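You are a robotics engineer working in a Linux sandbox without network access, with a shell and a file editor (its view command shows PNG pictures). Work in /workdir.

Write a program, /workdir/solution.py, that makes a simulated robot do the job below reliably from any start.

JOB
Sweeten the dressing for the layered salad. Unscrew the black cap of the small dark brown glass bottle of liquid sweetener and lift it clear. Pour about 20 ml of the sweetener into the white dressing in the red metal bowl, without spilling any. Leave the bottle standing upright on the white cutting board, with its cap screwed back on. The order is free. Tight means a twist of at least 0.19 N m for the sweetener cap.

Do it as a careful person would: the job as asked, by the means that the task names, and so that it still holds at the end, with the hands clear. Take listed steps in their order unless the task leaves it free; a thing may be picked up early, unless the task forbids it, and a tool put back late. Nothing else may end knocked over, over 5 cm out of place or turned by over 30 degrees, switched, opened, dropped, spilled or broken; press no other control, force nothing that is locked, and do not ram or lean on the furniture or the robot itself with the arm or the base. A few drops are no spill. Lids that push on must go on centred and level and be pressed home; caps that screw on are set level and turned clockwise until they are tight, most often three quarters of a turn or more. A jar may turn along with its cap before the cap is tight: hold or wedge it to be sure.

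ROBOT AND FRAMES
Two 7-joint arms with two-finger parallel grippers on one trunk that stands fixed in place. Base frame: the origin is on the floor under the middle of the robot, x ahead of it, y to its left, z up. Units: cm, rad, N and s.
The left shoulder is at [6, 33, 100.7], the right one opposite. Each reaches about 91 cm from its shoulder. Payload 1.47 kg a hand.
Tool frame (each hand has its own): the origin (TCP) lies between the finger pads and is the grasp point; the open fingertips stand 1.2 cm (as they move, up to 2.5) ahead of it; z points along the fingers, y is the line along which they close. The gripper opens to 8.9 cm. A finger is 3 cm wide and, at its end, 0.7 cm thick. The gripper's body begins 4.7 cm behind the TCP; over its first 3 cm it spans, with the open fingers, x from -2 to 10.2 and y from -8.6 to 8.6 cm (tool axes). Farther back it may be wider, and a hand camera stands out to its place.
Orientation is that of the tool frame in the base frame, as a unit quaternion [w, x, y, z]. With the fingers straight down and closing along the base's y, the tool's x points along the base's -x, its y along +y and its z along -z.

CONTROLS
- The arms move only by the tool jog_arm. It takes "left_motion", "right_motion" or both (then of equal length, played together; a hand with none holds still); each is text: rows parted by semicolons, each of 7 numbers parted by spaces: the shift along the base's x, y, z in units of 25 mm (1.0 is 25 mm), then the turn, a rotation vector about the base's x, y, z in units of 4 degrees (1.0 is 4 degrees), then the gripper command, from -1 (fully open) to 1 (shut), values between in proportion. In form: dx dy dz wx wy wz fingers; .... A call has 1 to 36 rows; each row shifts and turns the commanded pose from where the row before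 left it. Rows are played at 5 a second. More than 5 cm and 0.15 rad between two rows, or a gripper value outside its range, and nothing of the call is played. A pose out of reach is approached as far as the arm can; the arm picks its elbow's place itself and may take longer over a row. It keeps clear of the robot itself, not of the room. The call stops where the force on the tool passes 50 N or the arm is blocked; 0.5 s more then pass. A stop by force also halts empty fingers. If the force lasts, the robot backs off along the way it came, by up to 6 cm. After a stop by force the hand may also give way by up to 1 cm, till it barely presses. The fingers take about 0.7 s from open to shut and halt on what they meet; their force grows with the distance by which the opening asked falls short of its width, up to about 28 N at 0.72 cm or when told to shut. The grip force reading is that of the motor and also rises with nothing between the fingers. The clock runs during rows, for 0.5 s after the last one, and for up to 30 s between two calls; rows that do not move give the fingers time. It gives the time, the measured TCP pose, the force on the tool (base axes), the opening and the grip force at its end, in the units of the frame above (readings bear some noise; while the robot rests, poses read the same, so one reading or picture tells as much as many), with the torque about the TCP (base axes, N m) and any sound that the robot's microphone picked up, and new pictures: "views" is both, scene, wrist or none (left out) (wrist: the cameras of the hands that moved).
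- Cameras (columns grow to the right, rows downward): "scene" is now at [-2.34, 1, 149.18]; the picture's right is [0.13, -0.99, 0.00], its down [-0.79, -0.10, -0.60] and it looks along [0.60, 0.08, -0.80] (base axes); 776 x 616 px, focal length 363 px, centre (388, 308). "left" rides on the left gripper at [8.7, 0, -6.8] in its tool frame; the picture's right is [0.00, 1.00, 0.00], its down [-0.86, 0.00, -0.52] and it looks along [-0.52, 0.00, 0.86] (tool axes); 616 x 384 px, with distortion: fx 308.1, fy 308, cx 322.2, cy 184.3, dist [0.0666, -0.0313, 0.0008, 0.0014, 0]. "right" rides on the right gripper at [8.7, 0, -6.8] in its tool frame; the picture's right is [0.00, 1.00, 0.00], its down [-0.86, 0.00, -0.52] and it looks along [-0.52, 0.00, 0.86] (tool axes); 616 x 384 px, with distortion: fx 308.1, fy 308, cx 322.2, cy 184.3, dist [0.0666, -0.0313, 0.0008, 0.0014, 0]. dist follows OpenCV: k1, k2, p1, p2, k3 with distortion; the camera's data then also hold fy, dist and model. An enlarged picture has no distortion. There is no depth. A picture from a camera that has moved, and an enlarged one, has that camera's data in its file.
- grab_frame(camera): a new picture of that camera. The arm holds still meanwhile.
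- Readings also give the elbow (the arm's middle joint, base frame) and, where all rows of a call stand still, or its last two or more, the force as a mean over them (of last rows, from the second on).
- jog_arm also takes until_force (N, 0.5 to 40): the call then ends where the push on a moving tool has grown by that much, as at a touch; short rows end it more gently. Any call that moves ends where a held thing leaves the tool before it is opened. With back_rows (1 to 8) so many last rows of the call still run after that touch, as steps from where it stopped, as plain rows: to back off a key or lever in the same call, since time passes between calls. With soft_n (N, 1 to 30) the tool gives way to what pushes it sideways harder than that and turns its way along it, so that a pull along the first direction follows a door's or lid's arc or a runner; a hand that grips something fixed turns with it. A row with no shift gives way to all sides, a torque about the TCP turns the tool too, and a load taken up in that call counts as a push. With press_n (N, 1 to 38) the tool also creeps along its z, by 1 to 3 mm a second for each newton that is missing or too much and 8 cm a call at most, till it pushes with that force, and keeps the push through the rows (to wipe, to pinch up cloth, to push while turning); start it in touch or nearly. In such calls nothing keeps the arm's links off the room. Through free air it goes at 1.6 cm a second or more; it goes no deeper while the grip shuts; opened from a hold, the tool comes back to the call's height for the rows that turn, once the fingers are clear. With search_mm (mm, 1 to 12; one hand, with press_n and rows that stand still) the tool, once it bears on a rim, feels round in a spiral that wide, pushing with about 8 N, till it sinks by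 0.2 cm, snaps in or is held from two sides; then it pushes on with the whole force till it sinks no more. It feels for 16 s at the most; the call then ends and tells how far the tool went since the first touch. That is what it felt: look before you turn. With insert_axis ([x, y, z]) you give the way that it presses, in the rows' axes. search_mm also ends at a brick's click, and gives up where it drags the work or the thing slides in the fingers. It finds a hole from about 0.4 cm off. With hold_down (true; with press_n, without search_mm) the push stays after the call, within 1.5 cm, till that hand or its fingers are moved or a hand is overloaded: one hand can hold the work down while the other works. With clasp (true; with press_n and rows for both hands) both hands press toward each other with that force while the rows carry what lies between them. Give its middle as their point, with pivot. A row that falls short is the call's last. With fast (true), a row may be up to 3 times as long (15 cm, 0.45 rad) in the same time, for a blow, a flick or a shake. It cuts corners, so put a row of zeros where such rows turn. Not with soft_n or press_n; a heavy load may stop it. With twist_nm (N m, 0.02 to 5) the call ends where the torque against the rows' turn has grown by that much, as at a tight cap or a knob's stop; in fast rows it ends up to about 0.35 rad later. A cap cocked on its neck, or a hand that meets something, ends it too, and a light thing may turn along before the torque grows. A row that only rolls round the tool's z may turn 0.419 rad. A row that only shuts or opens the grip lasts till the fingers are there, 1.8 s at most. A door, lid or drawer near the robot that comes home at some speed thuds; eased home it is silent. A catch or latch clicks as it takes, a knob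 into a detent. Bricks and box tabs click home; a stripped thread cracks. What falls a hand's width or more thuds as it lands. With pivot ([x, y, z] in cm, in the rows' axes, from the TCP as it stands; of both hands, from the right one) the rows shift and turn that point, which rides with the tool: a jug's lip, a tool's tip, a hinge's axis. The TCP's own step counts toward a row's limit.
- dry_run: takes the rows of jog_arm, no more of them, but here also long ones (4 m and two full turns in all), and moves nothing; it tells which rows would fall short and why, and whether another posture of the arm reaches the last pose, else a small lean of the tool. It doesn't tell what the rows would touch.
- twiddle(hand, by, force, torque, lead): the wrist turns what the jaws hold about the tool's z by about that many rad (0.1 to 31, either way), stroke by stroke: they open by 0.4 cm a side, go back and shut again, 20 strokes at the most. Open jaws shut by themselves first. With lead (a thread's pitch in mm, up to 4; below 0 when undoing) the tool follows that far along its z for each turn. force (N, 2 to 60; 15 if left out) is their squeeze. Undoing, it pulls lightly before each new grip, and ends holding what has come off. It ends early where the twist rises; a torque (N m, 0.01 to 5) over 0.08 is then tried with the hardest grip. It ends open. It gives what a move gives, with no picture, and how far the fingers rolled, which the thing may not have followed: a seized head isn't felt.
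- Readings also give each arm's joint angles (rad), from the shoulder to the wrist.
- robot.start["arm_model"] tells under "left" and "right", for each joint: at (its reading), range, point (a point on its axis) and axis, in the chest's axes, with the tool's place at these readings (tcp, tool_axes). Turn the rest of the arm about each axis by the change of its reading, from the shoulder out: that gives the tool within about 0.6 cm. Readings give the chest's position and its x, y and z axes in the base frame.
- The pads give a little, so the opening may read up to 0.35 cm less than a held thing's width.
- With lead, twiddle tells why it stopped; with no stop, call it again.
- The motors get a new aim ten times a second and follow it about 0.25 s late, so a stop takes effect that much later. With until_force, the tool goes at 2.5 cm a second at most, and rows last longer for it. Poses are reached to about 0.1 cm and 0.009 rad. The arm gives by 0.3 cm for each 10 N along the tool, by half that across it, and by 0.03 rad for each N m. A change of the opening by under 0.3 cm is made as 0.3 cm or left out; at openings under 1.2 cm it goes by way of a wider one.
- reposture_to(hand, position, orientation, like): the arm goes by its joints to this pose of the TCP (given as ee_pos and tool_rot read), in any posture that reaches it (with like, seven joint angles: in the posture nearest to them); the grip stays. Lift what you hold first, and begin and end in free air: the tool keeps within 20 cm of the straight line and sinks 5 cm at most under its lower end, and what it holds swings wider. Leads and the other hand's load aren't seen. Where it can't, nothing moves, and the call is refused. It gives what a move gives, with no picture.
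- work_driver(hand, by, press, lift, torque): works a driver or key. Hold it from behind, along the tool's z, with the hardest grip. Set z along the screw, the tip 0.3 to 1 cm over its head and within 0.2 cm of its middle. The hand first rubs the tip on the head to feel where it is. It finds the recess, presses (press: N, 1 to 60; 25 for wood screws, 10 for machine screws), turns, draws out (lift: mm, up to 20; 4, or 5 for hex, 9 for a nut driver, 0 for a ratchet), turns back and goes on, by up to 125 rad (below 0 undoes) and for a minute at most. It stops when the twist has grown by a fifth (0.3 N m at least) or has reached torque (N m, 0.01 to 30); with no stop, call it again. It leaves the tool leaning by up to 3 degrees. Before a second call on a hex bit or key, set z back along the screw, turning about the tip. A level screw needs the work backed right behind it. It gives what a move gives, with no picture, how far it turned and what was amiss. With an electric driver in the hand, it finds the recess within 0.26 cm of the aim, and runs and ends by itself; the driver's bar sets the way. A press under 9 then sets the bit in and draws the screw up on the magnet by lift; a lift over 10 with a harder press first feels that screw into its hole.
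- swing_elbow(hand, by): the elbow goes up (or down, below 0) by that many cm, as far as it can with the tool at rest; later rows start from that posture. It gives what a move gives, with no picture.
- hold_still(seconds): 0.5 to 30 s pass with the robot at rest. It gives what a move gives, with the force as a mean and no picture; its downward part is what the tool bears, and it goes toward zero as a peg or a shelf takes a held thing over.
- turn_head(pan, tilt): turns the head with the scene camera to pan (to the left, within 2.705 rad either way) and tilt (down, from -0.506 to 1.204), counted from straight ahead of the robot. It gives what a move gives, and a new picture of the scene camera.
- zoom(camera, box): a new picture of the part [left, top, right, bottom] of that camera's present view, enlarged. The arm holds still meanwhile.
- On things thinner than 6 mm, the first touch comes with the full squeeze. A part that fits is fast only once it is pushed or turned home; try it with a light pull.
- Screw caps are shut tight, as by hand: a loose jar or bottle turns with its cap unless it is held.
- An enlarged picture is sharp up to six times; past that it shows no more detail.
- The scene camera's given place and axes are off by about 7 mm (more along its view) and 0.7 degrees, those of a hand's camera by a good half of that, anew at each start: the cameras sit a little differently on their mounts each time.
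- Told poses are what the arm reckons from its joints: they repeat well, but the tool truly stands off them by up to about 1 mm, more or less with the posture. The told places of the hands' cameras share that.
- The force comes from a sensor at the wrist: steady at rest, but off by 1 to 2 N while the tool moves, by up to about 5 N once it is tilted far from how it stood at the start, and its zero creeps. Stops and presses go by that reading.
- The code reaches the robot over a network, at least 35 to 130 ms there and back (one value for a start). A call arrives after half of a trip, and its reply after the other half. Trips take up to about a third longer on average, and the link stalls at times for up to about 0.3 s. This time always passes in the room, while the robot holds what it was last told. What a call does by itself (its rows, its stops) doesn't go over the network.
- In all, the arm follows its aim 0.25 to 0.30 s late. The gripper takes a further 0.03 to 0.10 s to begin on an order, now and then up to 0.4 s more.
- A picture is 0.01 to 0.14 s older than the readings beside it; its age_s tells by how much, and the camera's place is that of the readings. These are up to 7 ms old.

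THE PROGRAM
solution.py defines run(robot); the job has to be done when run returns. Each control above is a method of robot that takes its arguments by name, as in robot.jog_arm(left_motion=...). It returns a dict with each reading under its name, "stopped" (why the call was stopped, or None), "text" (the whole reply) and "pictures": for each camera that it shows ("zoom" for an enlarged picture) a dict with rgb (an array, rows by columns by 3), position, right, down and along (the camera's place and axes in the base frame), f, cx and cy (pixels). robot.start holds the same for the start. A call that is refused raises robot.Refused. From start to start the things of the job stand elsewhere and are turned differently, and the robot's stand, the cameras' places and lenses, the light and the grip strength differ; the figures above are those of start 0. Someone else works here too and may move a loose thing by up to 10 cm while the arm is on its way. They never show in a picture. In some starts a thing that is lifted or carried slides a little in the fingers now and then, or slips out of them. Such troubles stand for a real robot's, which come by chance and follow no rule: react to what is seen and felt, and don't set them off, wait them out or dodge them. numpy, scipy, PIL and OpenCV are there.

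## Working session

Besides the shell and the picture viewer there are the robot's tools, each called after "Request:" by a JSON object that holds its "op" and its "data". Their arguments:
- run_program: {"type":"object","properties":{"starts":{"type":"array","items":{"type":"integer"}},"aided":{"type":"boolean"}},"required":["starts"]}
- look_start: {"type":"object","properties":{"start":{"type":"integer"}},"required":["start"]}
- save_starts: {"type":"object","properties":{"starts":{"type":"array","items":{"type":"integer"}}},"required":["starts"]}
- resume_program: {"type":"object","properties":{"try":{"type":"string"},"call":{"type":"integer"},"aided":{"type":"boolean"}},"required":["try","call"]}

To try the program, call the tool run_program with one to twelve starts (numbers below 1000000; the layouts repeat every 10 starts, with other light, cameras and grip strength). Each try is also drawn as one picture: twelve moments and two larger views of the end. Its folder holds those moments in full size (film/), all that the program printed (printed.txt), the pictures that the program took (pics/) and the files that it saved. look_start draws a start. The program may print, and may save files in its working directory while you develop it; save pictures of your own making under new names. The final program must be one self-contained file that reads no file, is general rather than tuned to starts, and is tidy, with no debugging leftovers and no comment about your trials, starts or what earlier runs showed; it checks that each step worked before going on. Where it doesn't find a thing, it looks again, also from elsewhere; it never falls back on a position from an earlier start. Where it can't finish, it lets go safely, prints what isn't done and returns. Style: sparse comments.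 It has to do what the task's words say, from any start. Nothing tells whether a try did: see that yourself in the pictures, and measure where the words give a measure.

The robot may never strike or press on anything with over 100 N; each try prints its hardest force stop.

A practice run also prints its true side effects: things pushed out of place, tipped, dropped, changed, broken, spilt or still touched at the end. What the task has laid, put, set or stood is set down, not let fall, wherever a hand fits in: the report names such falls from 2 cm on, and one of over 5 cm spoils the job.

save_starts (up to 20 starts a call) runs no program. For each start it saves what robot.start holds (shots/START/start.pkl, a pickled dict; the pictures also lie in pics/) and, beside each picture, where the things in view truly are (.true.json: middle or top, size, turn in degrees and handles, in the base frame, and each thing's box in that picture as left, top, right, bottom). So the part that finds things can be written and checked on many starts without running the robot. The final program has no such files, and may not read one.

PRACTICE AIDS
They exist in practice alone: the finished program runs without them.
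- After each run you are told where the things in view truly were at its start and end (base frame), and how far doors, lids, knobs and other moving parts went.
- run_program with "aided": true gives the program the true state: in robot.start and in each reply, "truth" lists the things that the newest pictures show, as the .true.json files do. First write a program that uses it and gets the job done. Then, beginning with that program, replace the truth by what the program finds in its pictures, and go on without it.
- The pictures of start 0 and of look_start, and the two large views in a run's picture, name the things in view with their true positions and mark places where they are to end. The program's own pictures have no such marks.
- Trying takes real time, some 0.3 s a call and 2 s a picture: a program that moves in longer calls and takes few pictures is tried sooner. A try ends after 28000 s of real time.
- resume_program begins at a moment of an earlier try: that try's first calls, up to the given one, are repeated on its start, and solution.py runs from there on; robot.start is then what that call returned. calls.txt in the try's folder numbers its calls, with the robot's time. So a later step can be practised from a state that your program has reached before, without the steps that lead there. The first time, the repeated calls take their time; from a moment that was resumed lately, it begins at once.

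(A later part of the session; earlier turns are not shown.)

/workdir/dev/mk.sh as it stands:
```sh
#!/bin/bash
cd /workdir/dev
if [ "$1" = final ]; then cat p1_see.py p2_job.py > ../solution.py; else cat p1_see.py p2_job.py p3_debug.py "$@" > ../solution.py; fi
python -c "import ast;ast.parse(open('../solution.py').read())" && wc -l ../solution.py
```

Request:
{"op": "run_program", "data": {"starts": [31,140,241,342,443,544,645,746,847,948,1049]}}

```text
start 31: the program crashed; ended at 12 s after 7 calls; force stops 0; side effects: none; picture: runs/026_start31/film.png
truly, at the start (base frame, cm): sweetener bottle middle [53.0, 3.0, 96.5], turned 0.0 degrees; steel bowl middle [66.2, -13.0, 95.8], turned 7.0 degrees; cutting board middle [46.1, 28.4, 91.9], turned 12.0 degrees; sweetener cap middle [53.0, 3.0, 99.1], turned 0.0 degrees; lettuce scrap middle [43.5, 42.0, 92.5], turned 25.0 degrees; pea bowl middle [64.5, -34.0, 94.4], turned 0.0 degrees; lettuce scrap middle [50.2, 42.0, 92.5], turned 110.0 degrees; lettuce scrap middle [57.7, 35.3, 91.5], turned 30.0 degrees
truly, at the end (base frame, cm): sweetener bottle middle [53.0, 3.0, 96.5], turned 0.0 degrees; steel bowl middle [66.2, -13.0, 95.8], turned 7.0 degrees; cutting board middle [46.1, 28.4, 91.9], turned 12.0 degrees; sweetener cap middle [53.0, 3.0, 99.1], turned 0.0 degrees; jar lid middle [69.5, 11.0, 92.2], turned 0.0 degrees; spoon middle [68.5, 2.5, 92.3], turned 4.0 degrees; lettuce scrap middle [50.2, 42.0, 92.5], turned 110.0 degrees; lettuce scrap middle [43.5, 42.0, 92.5], turned 25.0 degrees; lemon juice cap middle [88.6, -0.5, 111.7], turned -62.0 degrees; measure drawer middle [53.0, -2.5, 75.4], slid to 0.0 (shut 0.0, open 38.0); mayonnaise jar middle [84.9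, 23.2, 99.8], turned -41.0 degrees
truly, parts that move: measure drawer slides from 0 (shut) to 380 (open) mm: 0 at the start, 0 to 0 on the way, 0 at the end
Traceback (most recent call last):
  File "solution.py", line 716, in run
    step()
    ~~~~^^
  File "solution.py", line 490, in open
    self.pick()
    ~~~~~~~~~^^
  File "solution.py", line 394, in pick
    if self.reach_for_cap(self.grounded(self.find_bottle())):
       ~~~~~~~~~~~~~~~~~~^^^^^^^^^^^^^^^^^^^^^^^^^^^^^^^^^^^
  File "solution.py", line 380, in reach_for_cap
    aim, foot = foot, self.close_look(foot)
                      ~~~~~~~~~~~~~~~^^^^^^
  File "solution.py", line 371, in close_look
    return None if pose is None else self.grounded(pose)
                                     ~~~~~~~~~~~~~^^^^^^
  File "solution.py", line 367, in grounded
    return np.r_[foot[:2], COUNTER + BOARD_TOP * self.on_board(foot)]
                                                 ~~~~~~~~~~~~~^^^^^^
  File "solution.py", line 363, in on_board
    offset = Rotation.from_rotvec(-self.board[3:]).apply(foot - self.board[:3])
                                                         ~~~~~^~~~~~~~~~~~~~~~
ValueError: operands could not be broadcast together with shapes (6,) (3,)

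start 140: the program crashed; ended at 13 s after 7 calls; force stops 0; side effects: none; picture: runs/026_start140/film.png
truly, at the start (base frame, cm): sweetener bottle middle [53.0, -2.0, 96.5], turned 0.0 degrees; steel bowl middle [64.7, -19.8, 95.8], turned 10.0 degrees; cutting board middle [46.1, 23.4, 91.9], turned 12.0 degrees; sweetener cap middle [53.0, -2.0, 99.1], turned 0.0 degrees; lettuce scrap middle [43.5, 37.0, 92.5], turned 25.0 degrees
truly, at the end (base frame, cm): sweetener bottle middle [53.0, -2.0, 96.5], turned 0.0 degrees; steel bowl middle [64.7, -19.8, 95.8], turned 10.0 degrees; cutting board middle [46.1, 23.4, 91.9], turned 12.0 degrees; sweetener cap middle [53.0, -2.0, 99.1], turned 0.0 degrees; jar lid middle [69.5, 6.0, 92.2], turned 0.0 degrees; spoon middle [68.5, -2.5, 92.3], turned 4.0 degrees; lettuce scrap middle [57.7, 30.3, 91.5], turned 30.0 degrees; lettuce scrap middle [57.0, 32.0, 91.5], turned 100.0 degrees; lemon juice cap middle [88.6, -5.5, 111.7], turned -62.0 degrees; measure drawer middle [53.0, -7.5, 75.4], slid to 0.0 (shut 0.0, open 38.0); lettuce scrap middle [43.5, 37.0, 92.5], turned 25.0 degrees; pea bowl middle [64.5, -39.0, 94.4], turned 0.0 degrees; mayonnaise jar middle [84.9, 18.2, 99.8], turned -41.0 degrees; lemon juice bottle middle [88.6, -5.5, 102.0], turned -62.0 degrees
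truly, parts that move: measure drawer slides from 0 (shut) to 380 (open) mm: 0 at the start, 0 to 0 on the way, 0 at the end
Traceback (most recent call last):
  File "solution.py", line 716, in run
    step()
    ~~~~^^
  File "solution.py", line 490, in open
    self.pick()
    ~~~~~~~~~^^
  File "solution.py", line 394, in pick
    if self.reach_for_cap(self.grounded(self.find_bottle())):
       ~~~~~~~~~~~~~~~~~~^^^^^^^^^^^^^^^^^^^^^^^^^^^^^^^^^^^
  File "solution.py", line 380, in reach_for_cap
    aim, foot = foot, self.close_look(foot)
                      ~~~~~~~~~~~~~~~^^^^^^
  File "solution.py", line 371, in close_look
    return None if pose is None else self.grounded(pose)
                                     ~~~~~~~~~~~~~^^^^^^
  File "solution.py", line 367, in grounded
    return np.r_[foot[:2], COUNTER + BOARD_TOP * self.on_board(foot)]
                                                 ~~~~~~~~~~~~~^^^^^^
  File "solution.py", line 363, in on_board
    offset = Rotation.from_rotvec(-self.board[3:]).apply(foot - self.board[:3])
                                                         ~~~~~^~~~~~~~~~~~~~~~
ValueError: operands could not be broadcast together with shapes (6,) (3,)

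start 241: the program crashed; ended at 15 s after 7 calls; force stops 0; side effects: none; picture: runs/026_start241/film.png
truly, at the start (base frame, cm): sweetener bottle middle [53.0, 3.0, 96.5], turned 0.0 degrees; steel bowl middle [66.2, -13.0, 95.8], turned 7.0 degrees; cutting board middle [46.1, 28.4, 91.9], turned 12.0 degrees; sweetener cap middle [53.0, 3.0, 99.1], turned 0.0 degrees; lettuce scrap middle [43.5, 42.0, 92.5], turned 25.0 degrees; lettuce scrap middle [50.2, 42.0, 92.5], turned 110.0 degrees; lettuce scrap middle [57.7, 35.3, 91.5], turned 30.0 degrees
truly, at the end (base frame, cm): sweetener bottle middle [53.0, 3.0, 96.5], turned 0.0 degrees; steel bowl middle [66.2, -13.0, 95.8], turned 7.0 degrees; cutting board middle [46.1, 28.4, 91.9], turned 12.0 degrees; sweetener cap middle [53.0, 3.0, 99.1], turned 0.0 degrees; jar lid middle [69.5, 11.0, 92.2], turned 0.0 degrees; spoon middle [68.5, 2.5, 92.3], turned 4.0 degrees; lettuce scrap middle [57.7, 35.3, 91.5], turned 30.0 degrees; lemon juice cap middle [88.6, -0.5, 111.7], turned -62.0 degrees; lettuce scrap middle [43.5, 42.0, 92.5], turned 25.0 degrees; measure drawer middle [53.0, -2.5, 75.4], slid to 0.0 (shut 0.0, open 38.0); mayonnaise jar middle [84.9, 23.2, 99.8], turned -41.0 degrees; lemon juice bottle middle [88.6, -0.5, 102.0], turned -62.0 degrees
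truly, parts that move: measure drawer slides from 0 (shut) to 380 (open) mm: 0 at the start, 0 to 0 on the way, 0 at the end
Traceback (most recent call last):
  File "solution.py", line 716, in run
    step()
    ~~~~^^
  File "solution.py", line 490, in open
    self.pick()
    ~~~~~~~~~^^
  File "solution.py", line 394, in pick
    if self.reach_for_cap(self.grounded(self.find_bottle())):
       ~~~~~~~~~~~~~~~~~~^^^^^^^^^^^^^^^^^^^^^^^^^^^^^^^^^^^
  File "solution.py", line 380, in reach_for_cap
    aim, foot = foot, self.close_look(foot)
                      ~~~~~~~~~~~~~~~^^^^^^
  File "solution.py", line 371, in close_look
    return None if pose is None else self.grounded(pose)
                                     ~~~~~~~~~~~~~^^^^^^
  File "solution.py", line 367, in grounded
    return np.r_[foot[:2], COUNTER + BOARD_TOP * self.on_board(foot)]
                                                 ~~~~~~~~~~~~~^^^^^^
  File "solution.py", line 363, in on_board
    offset = Rotation.from_rotvec(-self.board[3:]).apply(foot - self.board[:3])
                                                         ~~~~~^~~~~~~~~~~~~~~~
ValueError: operands could not be broadcast together with shapes (6,) (3,)

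start 342: the program crashed; ended at 13 s after 7 calls; force stops 0; side effects: none; picture: runs/026_start342/film.png
truly, at the start (base frame, cm): sweetener bottle middle [53.0, -2.0, 96.5], turned 0.0 degrees; steel bowl middle [50.8, -17.3, 95.8], turned 180.0 degrees; cutting board middle [46.1, 23.4, 91.9], turned 12.0 degrees; sweetener cap middle [53.0, -2.0, 99.1], turned 0.0 degrees; lettuce scrap middle [43.5, 37.0, 92.5], turned 25.0 degrees; lettuce scrap middle [50.2, 37.0, 92.5], turned 110.0 degrees; lettuce scrap middle [57.7, 30.3, 91.5], turned 30.0 degrees; lettuce scrap middle [57.0, 32.0, 91.5], turned 100.0 degrees; lettuce scrap middle [50.0, 46.5, 91.5], turned 20.0 degrees
truly, at the end (base frame, cm): sweetener bottle middle [53.0, -2.0, 96.5], turned 0.0 degrees; steel bowl middle [50.8, -17.3, 95.8], turned 180.0 degrees; cutting board middle [46.1, 23.4, 91.9], turned 12.0 degrees; sweetener cap middle [53.0, -2.0, 99.1], turned 0.0 degrees; jar lid middle [69.5, 6.0, 92.2], turned 0.0 degrees; spoon middle [68.5, -2.5, 92.3], turned 4.0 degrees; lettuce scrap middle [57.7, 30.3, 91.5], turned 30.0 degrees; lettuce scrap middle [57.0, 32.0, 91.5], turned 100.0 degrees; lemon juice cap middle [88.6, -5.5, 111.7], turned -62.0 degrees; lettuce scrap middle [50.2, 37.0, 92.5], turned 110.0 degrees; lettuce scrap middle [43.5, 37.0, 92.5], turned 25.0 degrees; measure drawer middle [53.0, -7.5, 75.4], slid to 0.0 (shut 0.0, open 38.0); mayonnaise jar middle [84.9, 18.2, 99.8], turned -41.0 degrees; lemon juice bottle middle [88.6, -5.5, 102.0], turned -62.0 degrees; pea bowl middle [64.5, -39.0, 94.4], turned 0.0 degrees
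truly, parts that move: measure drawer slides from 0 (shut) to 380 (open) mm: 0 at the start, 0 to 0 on the way, 0 at the end
Traceback (most recent call last):
  File "solution.py", line 716, in run
    step()
    ~~~~^^
  File "solution.py", line 490, in open
    self.pick()
    ~~~~~~~~~^^
  File "solution.py", line 394, in pick
    if self.reach_for_cap(self.grounded(self.find_bottle())):
       ~~~~~~~~~~~~~~~~~~^^^^^^^^^^^^^^^^^^^^^^^^^^^^^^^^^^^
  File "solution.py", line 380, in reach_for_cap
    aim, foot = foot, self.close_look(foot)
                      ~~~~~~~~~~~~~~~^^^^^^
  File "solution.py", line 371, in close_look
    return None if pose is None else self.grounded(pose)
                                     ~~~~~~~~~~~~~^^^^^^
  File "solution.py", line 367, in grounded
    return np.r_[foot[:2], COUNTER + BOARD_TOP * self.on_board(foot)]
                                                 ~~~~~~~~~~~~~^^^^^^
  File "solution.py", line 363, in on_board
    offset = Rotation.from_rotvec(-self.board[3:]).apply(foot - self.board[:3])
                                                         ~~~~~^~~~~~~~~~~~~~~~
ValueError: operands could not be broadcast together with shapes (6,) (3,)

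start 443: the program crashed; ended at 13 s after 7 calls; force stops 0; side effects: none; picture: runs/026_start443/film.png
truly, at the start (base frame, cm): sweetener bottle middle [48.0, 3.0, 96.5], turned 0.0 degrees; steel bowl middle [54.1, -12.2, 95.8], turned 91.0 degrees; cutting board middle [41.1, 28.4, 91.9], turned 12.0 degrees; sweetener cap middle [48.0, 3.0, 99.1], turned 0.0 degrees; pea bowl middle [59.5, -34.0, 94.4], turned 0.0 degrees; spoon middle [63.5, 2.5, 92.3], turned 4.0 degrees
truly, at the end (base frame, cm): sweetener bottle middle [48.0, 3.0, 96.5], turned 0.0 degrees; steel bowl middle [54.1, -12.2, 95.8], turned 91.0 degrees; cutting board middle [41.1, 28.4, 91.9], turned 12.0 degrees; sweetener cap middle [48.0, 3.0, 99.1], turned 0.0 degrees; jar lid middle [64.5, 11.0, 92.2], turned 0.0 degrees; spoon middle [63.5, 2.5, 92.3], turned 4.0 degrees; lettuce scrap middle [52.7, 35.3, 91.5], turned 30.0 degrees; lettuce scrap middle [52.0, 37.0, 91.5], turned 100.0 degrees; lemon juice cap middle [83.6, -0.5, 111.7], turned -62.0 degrees; pea bowl middle [59.5, -34.0, 94.4], turned 0.0 degrees; lettuce scrap middle [45.2, 42.0, 92.5], turned 110.0 degrees; lettuce scrap middle [38.5, 42.0, 92.5], turned 25.0 degrees; measure drawer middle [48.0, -2.5, 75.4], slid to 0.0 (shut 0.0, open 38.0); mayonnaise jar middle [79.9, 23.2, 99.8], turned -41.0 degrees; lemon juice bottle middle [83.6, -0.5, 102.0], turned -62.0 degrees; kitchen scale tare button middle [58.4, -61.5, 93.3], slid to -0.0 (shut 0.0, open 0.2)
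truly, parts that move: kitchen scale tare button slides from 0 (shut) to 2 (open) mm: -0 at the start, -0 to -0 on the way, -0 at the end; measure drawer slides from 0 (shut) to 380 (open) mm: 0 at the start, 0 to 0 on the way, 0 at the end
Traceback (most recent call last):
  File "solution.py", line 716, in run
    step()
    ~~~~^^
  File "solution.py", line 490, in open
    self.pick()
    ~~~~~~~~~^^
  File "solution.py", line 394, in pick
    if self.reach_for_cap(self.grounded(self.find_bottle())):
       ~~~~~~~~~~~~~~~~~~^^^^^^^^^^^^^^^^^^^^^^^^^^^^^^^^^^^
  File "solution.py", line 380, in reach_for_cap
    aim, foot = foot, self.close_look(foot)
                      ~~~~~~~~~~~~~~~^^^^^^
  File "solution.py", line 371, in close_look
    return None if pose is None else self.grounded(pose)
                                     ~~~~~~~~~~~~~^^^^^^
  File "solution.py", line 367, in grounded
    return np.r_[foot[:2], COUNTER + BOARD_TOP * self.on_board(foot)]
                                                 ~~~~~~~~~~~~~^^^^^^
  File "solution.py", line 363, in on_board
    offset = Rotation.from_rotvec(-self.board[3:]).apply(foot - self.board[:3])
                                                         ~~~~~^~~~~~~~~~~~~~~~
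ValueError: operands could not be broadcast together with shapes (6,) (3,)

start 544: the program crashed; ended at 15 s after 7 calls; force stops 0; side effects: none; picture: runs/026_start544/film.png
truly, at the start (base frame, cm): sweetener bottle middle [58.0, 3.0, 96.5], turned 0.0 degrees; steel bowl middle [68.2, -11.9, 95.8], turned 90.0 degrees; cutting board middle [51.1, 28.4, 91.9], turned 12.0 degrees; sweetener cap middle [58.0, 3.0, 99.1], turned 0.0 degrees
truly, at the end (base frame, cm): sweetener bottle middle [58.0, 3.0, 96.5], turned 0.0 degrees; steel bowl middle [68.2, -11.9, 95.8], turned 90.0 degrees; cutting board middle [51.1, 28.4, 91.9], turned 12.0 degrees; sweetener cap middle [58.0, 3.0, 99.1], turned 0.0 degrees; jar lid middle [74.5, 11.0, 92.2], turned 0.0 degrees; spoon middle [73.5, 2.5, 92.3], turned 4.0 degrees; lettuce scrap middle [62.7, 35.3, 91.5], turned 30.0 degrees; lettuce scrap middle [62.0, 37.0, 91.5], turned 100.0 degrees; lettuce scrap middle [55.2, 42.0, 92.5], turned 110.0 degrees; lettuce scrap middle [48.5, 42.0, 92.5], turned 25.0 degrees; lemon juice cap middle [93.6, -0.5, 111.7], turned -62.0 degrees; measure drawer middle [58.0, -2.5, 75.4], slid to 0.0 (shut 0.0, open 38.0); mayonnaise jar middle [89.9, 23.2, 99.8], turned -41.0 degrees; lemon juice bottle middle [93.6, -0.5, 102.0], turned -62.0 degrees
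truly, parts that move: measure drawer slides from 0 (shut) to 380 (open) mm: 0 at the start, 0 to 0 on the way, 0 at the end
Traceback (most recent call last):
  File "solution.py", line 716, in run
    step()
    ~~~~^^
  File "solution.py", line 490, in open
    self.pick()
    ~~~~~~~~~^^
  File "solution.py", line 394, in pick
    if self.reach_for_cap(self.grounded(self.find_bottle())):
       ~~~~~~~~~~~~~~~~~~^^^^^^^^^^^^^^^^^^^^^^^^^^^^^^^^^^^
  File "solution.py", line 380, in reach_for_cap
    aim, foot = foot, self.close_look(foot)
                      ~~~~~~~~~~~~~~~^^^^^^
  File "solution.py", line 371, in close_look
    return None if pose is None else self.grounded(pose)
                                     ~~~~~~~~~~~~~^^^^^^
  File "solution.py", line 367, in grounded
    return np.r_[foot[:2], COUNTER + BOARD_TOP * self.on_board(foot)]
                                                 ~~~~~~~~~~~~~^^^^^^
  File "solution.py", line 363, in on_board
    offset = Rotation.from_rotvec(-self.board[3:]).apply(foot - self.board[:3])
                                                         ~~~~~^~~~~~~~~~~~~~~~
ValueError: operands could not be broadcast together with shapes (6,) (3,)

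start 645: the program crashed; ended at 12 s after 7 calls; force stops 0; side effects: none; picture: runs/026_start645/film.png
truly, at the start (base frame, cm): sweetener bottle middle [58.0, -2.0, 96.5], turned 0.0 degrees; steel bowl middle [68.7, -19.5, 95.8], turned -167.0 degrees; cutting board middle [51.1, 23.4, 91.9], turned 12.0 degrees; sweetener cap middle [58.0, -2.0, 99.1], turned 0.0 degrees; lettuce scrap middle [48.5, 37.0, 92.5], turned 25.0 degrees; lettuce scrap middle [55.2, 37.0, 92.5], turned 110.0 degrees; lettuce scrap middle [62.7, 30.3, 91.5], turned 30.0 degrees; lettuce scrap middle [62.0, 32.0, 91.5], turned 100.0 degrees
truly, at the end (base frame, cm): sweetener bottle middle [58.0, -2.0, 96.5], turned 0.0 degrees; steel bowl middle [68.7, -19.5, 95.8], turned -167.0 degrees; cutting board middle [51.1, 23.4, 91.9], turned 12.0 degrees; sweetener cap middle [58.0, -2.0, 99.1], turned 0.0 degrees; jar lid middle [74.5, 6.0, 92.2], turned 0.0 degrees; spoon middle [73.5, -2.5, 92.3], turned 4.0 degrees; lettuce scrap middle [62.7, 30.3, 91.5], turned 30.0 degrees; lettuce scrap middle [62.0, 32.0, 91.5], turned 100.0 degrees; lemon juice cap middle [93.6, -5.5, 111.7], turned -62.0 degrees; lettuce scrap middle [48.5, 37.0, 92.5], turned 25.0 degrees; measure drawer middle [58.0, -7.5, 75.4], slid to 0.0 (shut 0.0, open 38.0); mayonnaise jar middle [89.9, 18.2, 99.8], turned -41.0 degrees; lemon juice bottle middle [93.6, -5.5, 102.0], turned -62.0 degrees
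truly, parts that move: measure drawer slides from 0 (shut) to 380 (open) mm: 0 at the start, 0 to 0 on the way, 0 at the end
Traceback (most recent call last):
  File "solution.py", line 716, in run
    step()
    ~~~~^^
  File "solution.py", line 490, in open
    self.pick()
    ~~~~~~~~~^^
  File "solution.py", line 394, in pick
    if self.reach_for_cap(self.grounded(self.find_bottle())):
       ~~~~~~~~~~~~~~~~~~^^^^^^^^^^^^^^^^^^^^^^^^^^^^^^^^^^^
  File "solution.py", line 380, in reach_for_cap
    aim, foot = foot, self.close_look(foot)
                      ~~~~~~~~~~~~~~~^^^^^^
  File "solution.py", line 371, in close_look
    return None if pose is None else self.grounded(pose)
                                     ~~~~~~~~~~~~~^^^^^^
  File "solution.py", line 367, in grounded
    return np.r_[foot[:2], COUNTER + BOARD_TOP * self.on_board(foot)]
                                                 ~~~~~~~~~~~~~^^^^^^
  File "solution.py", line 363, in on_board
    offset = Rotation.from_rotvec(-self.board[3:]).apply(foot - self.board[:3])
                                                         ~~~~~^~~~~~~~~~~~~~~~
ValueError: operands could not be broadcast together with shapes (6,) (3,)

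start 746: the program crashed; ended at 13 s after 7 calls; force stops 0; side effects: none; picture: runs/026_start746/film.png
truly, at the start (base frame, cm): sweetener bottle middle [53.0, -2.0, 96.5], turned 0.0 degrees; steel bowl middle [61.0, -17.4, 95.8], turned -2.0 degrees; cutting board middle [46.1, 23.4, 91.9], turned 12.0 degrees; sweetener cap middle [53.0, -2.0, 99.1], turned 0.0 degrees
truly, at the end (base frame, cm): sweetener bottle middle [53.0, -2.0, 96.5], turned 0.0 degrees; steel bowl middle [61.0, -17.4, 95.8], turned -2.0 degrees; cutting board middle [46.1, 23.4, 91.9], turned 12.0 degrees; sweetener cap middle [53.0, -2.0, 99.1], turned 0.0 degrees; jar lid middle [69.5, 6.0, 92.2], turned 0.0 degrees; spoon middle [68.5, -2.5, 92.3], turned 4.0 degrees; lettuce scrap middle [57.7, 30.3, 91.5], turned 30.0 degrees; lettuce scrap middle [57.0, 32.0, 91.5], turned 100.0 degrees; lemon juice cap middle [88.6, -5.5, 111.7], turned -62.0 degrees; lettuce scrap middle [50.2, 37.0, 92.5], turned 110.0 degrees; lettuce scrap middle [43.5, 37.0, 92.5], turned 25.0 degrees; measure drawer middle [53.0, -7.5, 75.4], slid to 0.0 (shut 0.0, open 38.0); mayonnaise jar middle [84.9, 18.2, 99.8], turned -41.0 degrees; lemon juice bottle middle [88.6, -5.5, 102.0], turned -62.0 degrees; pea bowl middle [64.5, -39.0, 94.4], turned 0.0 degrees
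truly, parts that move: measure drawer slides from 0 (shut) to 380 (open) mm: 0 at the start, 0 to 0 on the way, 0 at the end
Traceback (most recent call last):
  File "solution.py", line 716, in run
    step()
    ~~~~^^
  File "solution.py", line 490, in open
    self.pick()
    ~~~~~~~~~^^
  File "solution.py", line 394, in pick
    if self.reach_for_cap(self.grounded(self.find_bottle())):
       ~~~~~~~~~~~~~~~~~~^^^^^^^^^^^^^^^^^^^^^^^^^^^^^^^^^^^
  File "solution.py", line 380, in reach_for_cap
    aim, foot = foot, self.close_look(foot)
                      ~~~~~~~~~~~~~~~^^^^^^
  File "solution.py", line 371, in close_look
    return None if pose is None else self.grounded(pose)
                                     ~~~~~~~~~~~~~^^^^^^
  File "solution.py", line 367, in grounded
    return np.r_[foot[:2], COUNTER + BOARD_TOP * self.on_board(foot)]
                                                 ~~~~~~~~~~~~~^^^^^^
  File "solution.py", line 363, in on_board
    offset = Rotation.from_rotvec(-self.board[3:]).apply(foot - self.board[:3])
                                                         ~~~~~^~~~~~~~~~~~~~~~
ValueError: operands could not be broadcast together with shapes (6,) (3,)

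start 847: the program crashed; ended at 13 s after 7 calls; force stops 0; side effects: none; picture: runs/026_start847/film.png
truly, at the start (base frame, cm): sweetener bottle middle [48.0, -2.0, 96.5], turned 0.0 degrees; steel bowl middle [50.7, -17.3, 95.8], turned 89.0 degrees; cutting board middle [41.1, 23.4, 91.9], turned 12.0 degrees; sweetener cap middle [48.0, -2.0, 99.1], turned 0.0 degrees; lettuce scrap middle [38.5, 37.0, 92.5], turned 25.0 degrees; lettuce scrap middle [52.7, 30.3, 91.5], turned 30.0 degrees; lettuce scrap middle [45.2, 37.0, 92.5], turned 110.0 degrees; lettuce scrap middle [52.0, 32.0, 91.5], turned 100.0 degrees; jar lid middle [64.5, 6.0, 92.2], turned 0.0 degrees; pea bowl middle [59.5, -39.0, 94.4], turned 0.0 degrees; spoon middle [63.5, -2.5, 92.3], turned 4.0 degrees
truly, at the end (base frame, cm): sweetener bottle middle [48.0, -2.0, 96.5], turned 0.0 degrees; steel bowl middle [50.7, -17.3, 95.8], turned 89.0 degrees; cutting board middle [41.1, 23.4, 91.9], turned 12.0 degrees; sweetener cap middle [48.0, -2.0, 99.1], turned 0.0 degrees; jar lid middle [64.5, 6.0, 92.2], turned 0.0 degrees; spoon middle [63.5, -2.5, 92.3], turned 4.0 degrees; lettuce scrap middle [52.7, 30.3, 91.5], turned 30.0 degrees; lettuce scrap middle [52.0, 32.0, 91.5], turned 100.0 degrees; pea bowl middle [59.5, -39.0, 94.4], turned 0.0 degrees; lettuce scrap middle [45.2, 37.0, 92.5], turned 110.0 degrees; lettuce scrap middle [38.5, 37.0, 92.5], turned 25.0 degrees; measure drawer middle [48.0, -7.5, 75.4], slid to 0.0 (shut 0.0, open 38.0); lemon juice cap middle [83.6, -5.5, 111.7], turned -62.0 degrees; mayonnaise jar middle [79.9, 18.2, 99.8], turned -41.0 degrees
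truly, parts that move: measure drawer slides from 0 (shut) to 380 (open) mm: 0 at the start, 0 to 0 on the way, 0 at the end
Traceback (most recent call last):
  File "solution.py", line 716, in run
    step()
    ~~~~^^
  File "solution.py", line 490, in open
    self.pick()
    ~~~~~~~~~^^
  File "solution.py", line 394, in pick
    if self.reach_for_cap(self.grounded(self.find_bottle())):
       ~~~~~~~~~~~~~~~~~~^^^^^^^^^^^^^^^^^^^^^^^^^^^^^^^^^^^
  File "solution.py", line 380, in reach_for_cap
    aim, foot = foot, self.close_look(foot)
                      ~~~~~~~~~~~~~~~^^^^^^
  File "solution.py", line 371, in close_look
    return None if pose is None else self.grounded(pose)
                                     ~~~~~~~~~~~~~^^^^^^
  File "solution.py", line 367, in grounded
    return np.r_[foot[:2], COUNTER + BOARD_TOP * self.on_board(foot)]
                                                 ~~~~~~~~~~~~~^^^^^^
  File "solution.py", line 363, in on_board
    offset = Rotation.from_rotvec(-self.board[3:]).apply(foot - self.board[:3])
                                                         ~~~~~^~~~~~~~~~~~~~~~
ValueError: operands could not be broadcast together with shapes (6,) (3,)

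start 948: the program crashed; ended at 12 s after 7 calls; force stops 0; side effects: none; picture: runs/026_start948/film.png
truly, at the start (base frame, cm): sweetener bottle middle [53.0, 3.0, 96.5], turned 0.0 degrees; steel bowl middle [45.6, -19.1, 95.8], turned -92.0 degrees; cutting board middle [46.1, 28.4, 91.9], turned 12.0 degrees; sweetener cap middle [53.0, 3.0, 99.1], turned 0.0 degrees; lettuce scrap middle [43.5, 42.0, 92.5], turned 25.0 degrees; lettuce scrap middle [50.2, 42.0, 92.5], turned 110.0 degrees; lettuce scrap middle [57.7, 35.3, 91.5], turned 30.0 degrees; lettuce scrap middle [57.0, 37.0, 91.5], turned 100.0 degrees; pea bowl middle [64.5, -34.0, 94.4], turned 0.0 degrees; jar lid middle [69.5, 11.0, 92.2], turned 0.0 degrees
truly, at the end (base frame, cm): sweetener bottle middle [53.0, 3.0, 96.5], turned 0.0 degrees; steel bowl middle [45.6, -19.1, 95.8], turned -92.0 degrees; cutting board middle [46.1, 28.4, 91.9], turned 12.0 degrees; sweetener cap middle [53.0, 3.0, 99.1], turned 0.0 degrees; jar lid middle [69.5, 11.0, 92.2], turned 0.0 degrees; spoon middle [68.5, 2.5, 92.3], turned 4.0 degrees; lettuce scrap middle [57.7, 35.3, 91.5], turned 30.0 degrees; lettuce scrap middle [57.0, 37.0, 91.5], turned 100.0 degrees; lettuce scrap middle [50.2, 42.0, 92.5], turned 110.0 degrees; lettuce scrap middle [43.5, 42.0, 92.5], turned 25.0 degrees; lemon juice cap middle [88.6, -0.5, 111.7], turned -62.0 degrees; measure drawer middle [53.0, -2.5, 75.4], slid to 0.0 (shut 0.0, open 38.0); mayonnaise jar middle [84.9, 23.2, 99.8], turned -41.0 degrees
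truly, parts that move: measure drawer slides from 0 (shut) to 380 (open) mm: 0 at the start, 0 to 0 on the way, 0 at the end
Traceback (most recent call last):
  File "solution.py", line 716, in run
    step()
    ~~~~^^
  File "solution.py", line 490, in open
    self.pick()
    ~~~~~~~~~^^
  File "solution.py", line 394, in pick
    if self.reach_for_cap(self.grounded(self.find_bottle())):
       ~~~~~~~~~~~~~~~~~~^^^^^^^^^^^^^^^^^^^^^^^^^^^^^^^^^^^
  File "solution.py", line 380, in reach_for_cap
    aim, foot = foot, self.close_look(foot)
                      ~~~~~~~~~~~~~~~^^^^^^
  File "solution.py", line 371, in close_look
    return None if pose is None else self.grounded(pose)
                                     ~~~~~~~~~~~~~^^^^^^
  File "solution.py", line 367, in grounded
    return np.r_[foot[:2], COUNTER + BOARD_TOP * self.on_board(foot)]
                                                 ~~~~~~~~~~~~~^^^^^^
  File "solution.py", line 363, in on_board
    offset = Rotation.from_rotvec(-self.board[3:]).apply(foot - self.board[:3])
                                                         ~~~~~^~~~~~~~~~~~~~~~
ValueError: operands could not be broadcast together with shapes (6,) (3,)

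start 1049: the program crashed; ended at 13 s after 7 calls; force stops 0; side effects: none; picture: runs/026_start1049/film.png
truly, at the start (base frame, cm): sweetener bottle middle [53.0, -2.0, 96.5], turned 0.0 degrees; steel bowl middle [57.0, -21.1, 95.8], turned 90.0 degrees; cutting board middle [46.1, 23.4, 91.9], turned 12.0 degrees; sweetener cap middle [53.0, -2.0, 99.1], turned 0.0 degrees; lettuce scrap middle [43.5, 37.0, 92.5], turned 25.0 degrees; lettuce scrap middle [50.2, 37.0, 92.5], turned 110.0 degrees; lettuce scrap middle [57.7, 30.3, 91.5], turned 30.0 degrees; lettuce scrap middle [57.0, 32.0, 91.5], turned 100.0 degrees
truly, at the end (base frame, cm): sweetener bottle middle [53.0, -2.0, 96.5], turned 0.0 degrees; steel bowl middle [57.0, -21.1, 95.8], turned 90.0 degrees; cutting board middle [46.1, 23.4, 91.9], turned 12.0 degrees; sweetener cap middle [53.0, -2.0, 99.1], turned 0.0 degrees; jar lid middle [69.5, 6.0, 92.2], turned 0.0 degrees; spoon middle [68.5, -2.5, 92.3], turned 4.0 degrees; lettuce scrap middle [57.7, 30.3, 91.5], turned 30.0 degrees; lettuce scrap middle [57.0, 32.0, 91.5], turned 100.0 degrees; lemon juice cap middle [88.6, -5.5, 111.7], turned -62.0 degrees; lettuce scrap middle [43.5, 37.0, 92.5], turned 25.0 degrees; measure drawer middle [53.0, -7.5, 75.4], slid to 0.0 (shut 0.0, open 38.0); mayonnaise jar middle [84.9, 18.2, 99.8], turned -41.0 degrees; lemon juice bottle middle [88.6, -5.5, 102.0], turned -62.0 degrees; pea bowl middle [64.5, -39.0, 94.4], turned 0.0 degrees
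truly, parts that move: measure drawer slides from 0 (shut) to 380 (open) mm: 0 at the start, 0 to 0 on the way, 0 at the end
Traceback (most recent call last):
  File "solution.py", line 716, in run
    step()
    ~~~~^^
  File "solution.py", line 490, in open
    self.pick()
    ~~~~~~~~~^^
  File "solution.py", line 394, in pick
    if self.reach_for_cap(self.grounded(self.find_bottle())):
       ~~~~~~~~~~~~~~~~~~^^^^^^^^^^^^^^^^^^^^^^^^^^^^^^^^^^^
  File "solution.py", line 380, in reach_for_cap
    aim, foot = foot, self.close_look(foot)
                      ~~~~~~~~~~~~~~~^^^^^^
  File "solution.py", line 371, in close_look
    return None if pose is None else self.grounded(pose)
                                     ~~~~~~~~~~~~~^^^^^^
  File "solution.py", line 367, in grounded
    return np.r_[foot[:2], COUNTER + BOARD_TOP * self.on_board(foot)]
                                                 ~~~~~~~~~~~~~^^^^^^
  File "solution.py", line 363, in on_board
    offset = Rotation.from_rotvec(-self.board[3:]).apply(foot - self.board[:3])
                                                         ~~~~~^~~~~~~~~~~~~~~~
ValueError: operands could not be broadcast together with shapes (6,) (3,)
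```

```bash
cd /workdir/dev; sed -i 's/return None if pose is None else self.grounded(pose)$/return None if pose is None else self.grounded(pose[:3])/' p2_job.py; grep -n "grounded(pose" p2_job.py; ./mk.sh final
```

```text
213:        return None if pose is None else self.grounded(pose[:3])
718 ../solution.py
```

Request:
{"op": "run_program", "data": {"starts": [31]}}

```text
start 31: the program ran to its end; ended at 277 s after 181 calls; force stops 0; side effects: none; picture: runs/027_start31/film.png
truly, at the start (base frame, cm): sweetener bottle middle [53.0, 3.0, 96.5], turned 0.0 degrees; steel bowl middle [66.2, -13.0, 95.8], turned 7.0 degrees; cutting board middle [46.1, 28.4, 91.9], turned 12.0 degrees; sweetener cap middle [53.0, 3.0, 99.1], turned 0.0 degrees; lettuce scrap middle [43.5, 42.0, 92.5], turned 25.0 degrees; pea bowl middle [64.5, -34.0, 94.4], turned 0.0 degrees; lettuce scrap middle [50.2, 42.0, 92.5], turned 110.0 degrees; lettuce scrap middle [57.7, 35.3, 91.5], turned 30.0 degrees
truly, at the end (base frame, cm): sweetener bottle middle [45.9, 28.1, 97.5], turned -3.0 degrees; steel bowl middle [66.2, -13.0, 95.8], turned 7.0 degrees; cutting board middle [46.1, 28.4, 91.9], turned 12.0 degrees; sweetener cap middle [45.9, 28.1, 100.1], turned -92.0 degrees; lettuce scrap middle [43.5, 42.0, 92.5], turned 25.0 degrees; lettuce scrap middle [50.0, 51.5, 91.5], turned 20.0 degrees; lettuce scrap middle [44.9, 59.6, 91.5], turned 50.0 degrees; pea bowl middle [64.5, -34.0, 94.4], turned 0.0 degrees; lettuce scrap middle [57.0, 37.0, 91.5], turned 100.0 degrees; onion bowl middle [56.9, 57.7, 94.7], turned 0.0 degrees; lettuce scrap middle [57.7, 35.3, 91.5], turned 30.0 degrees; spoon middle [68.5, 2.5, 92.3], turned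 4.0 degrees; measure drawer middle [53.0, -2.5, 75.4], slid to 0.0 (shut 0.0, open 38.0)
truly, parts that move: measure drawer slides from 0 (shut) to 380 (open) mm: 0 at the start, 0 to 0 on the way, 0 at the end; timer dial turns from 0 (shut) to 355 (open) degrees: 0 at the start, 0 to 0 on the way, 0 at the end; cutlery drawer slides from 0 (shut) to 380 (open) mm: 0 at the start, 0 to 0 on the way, 0 at the end
```

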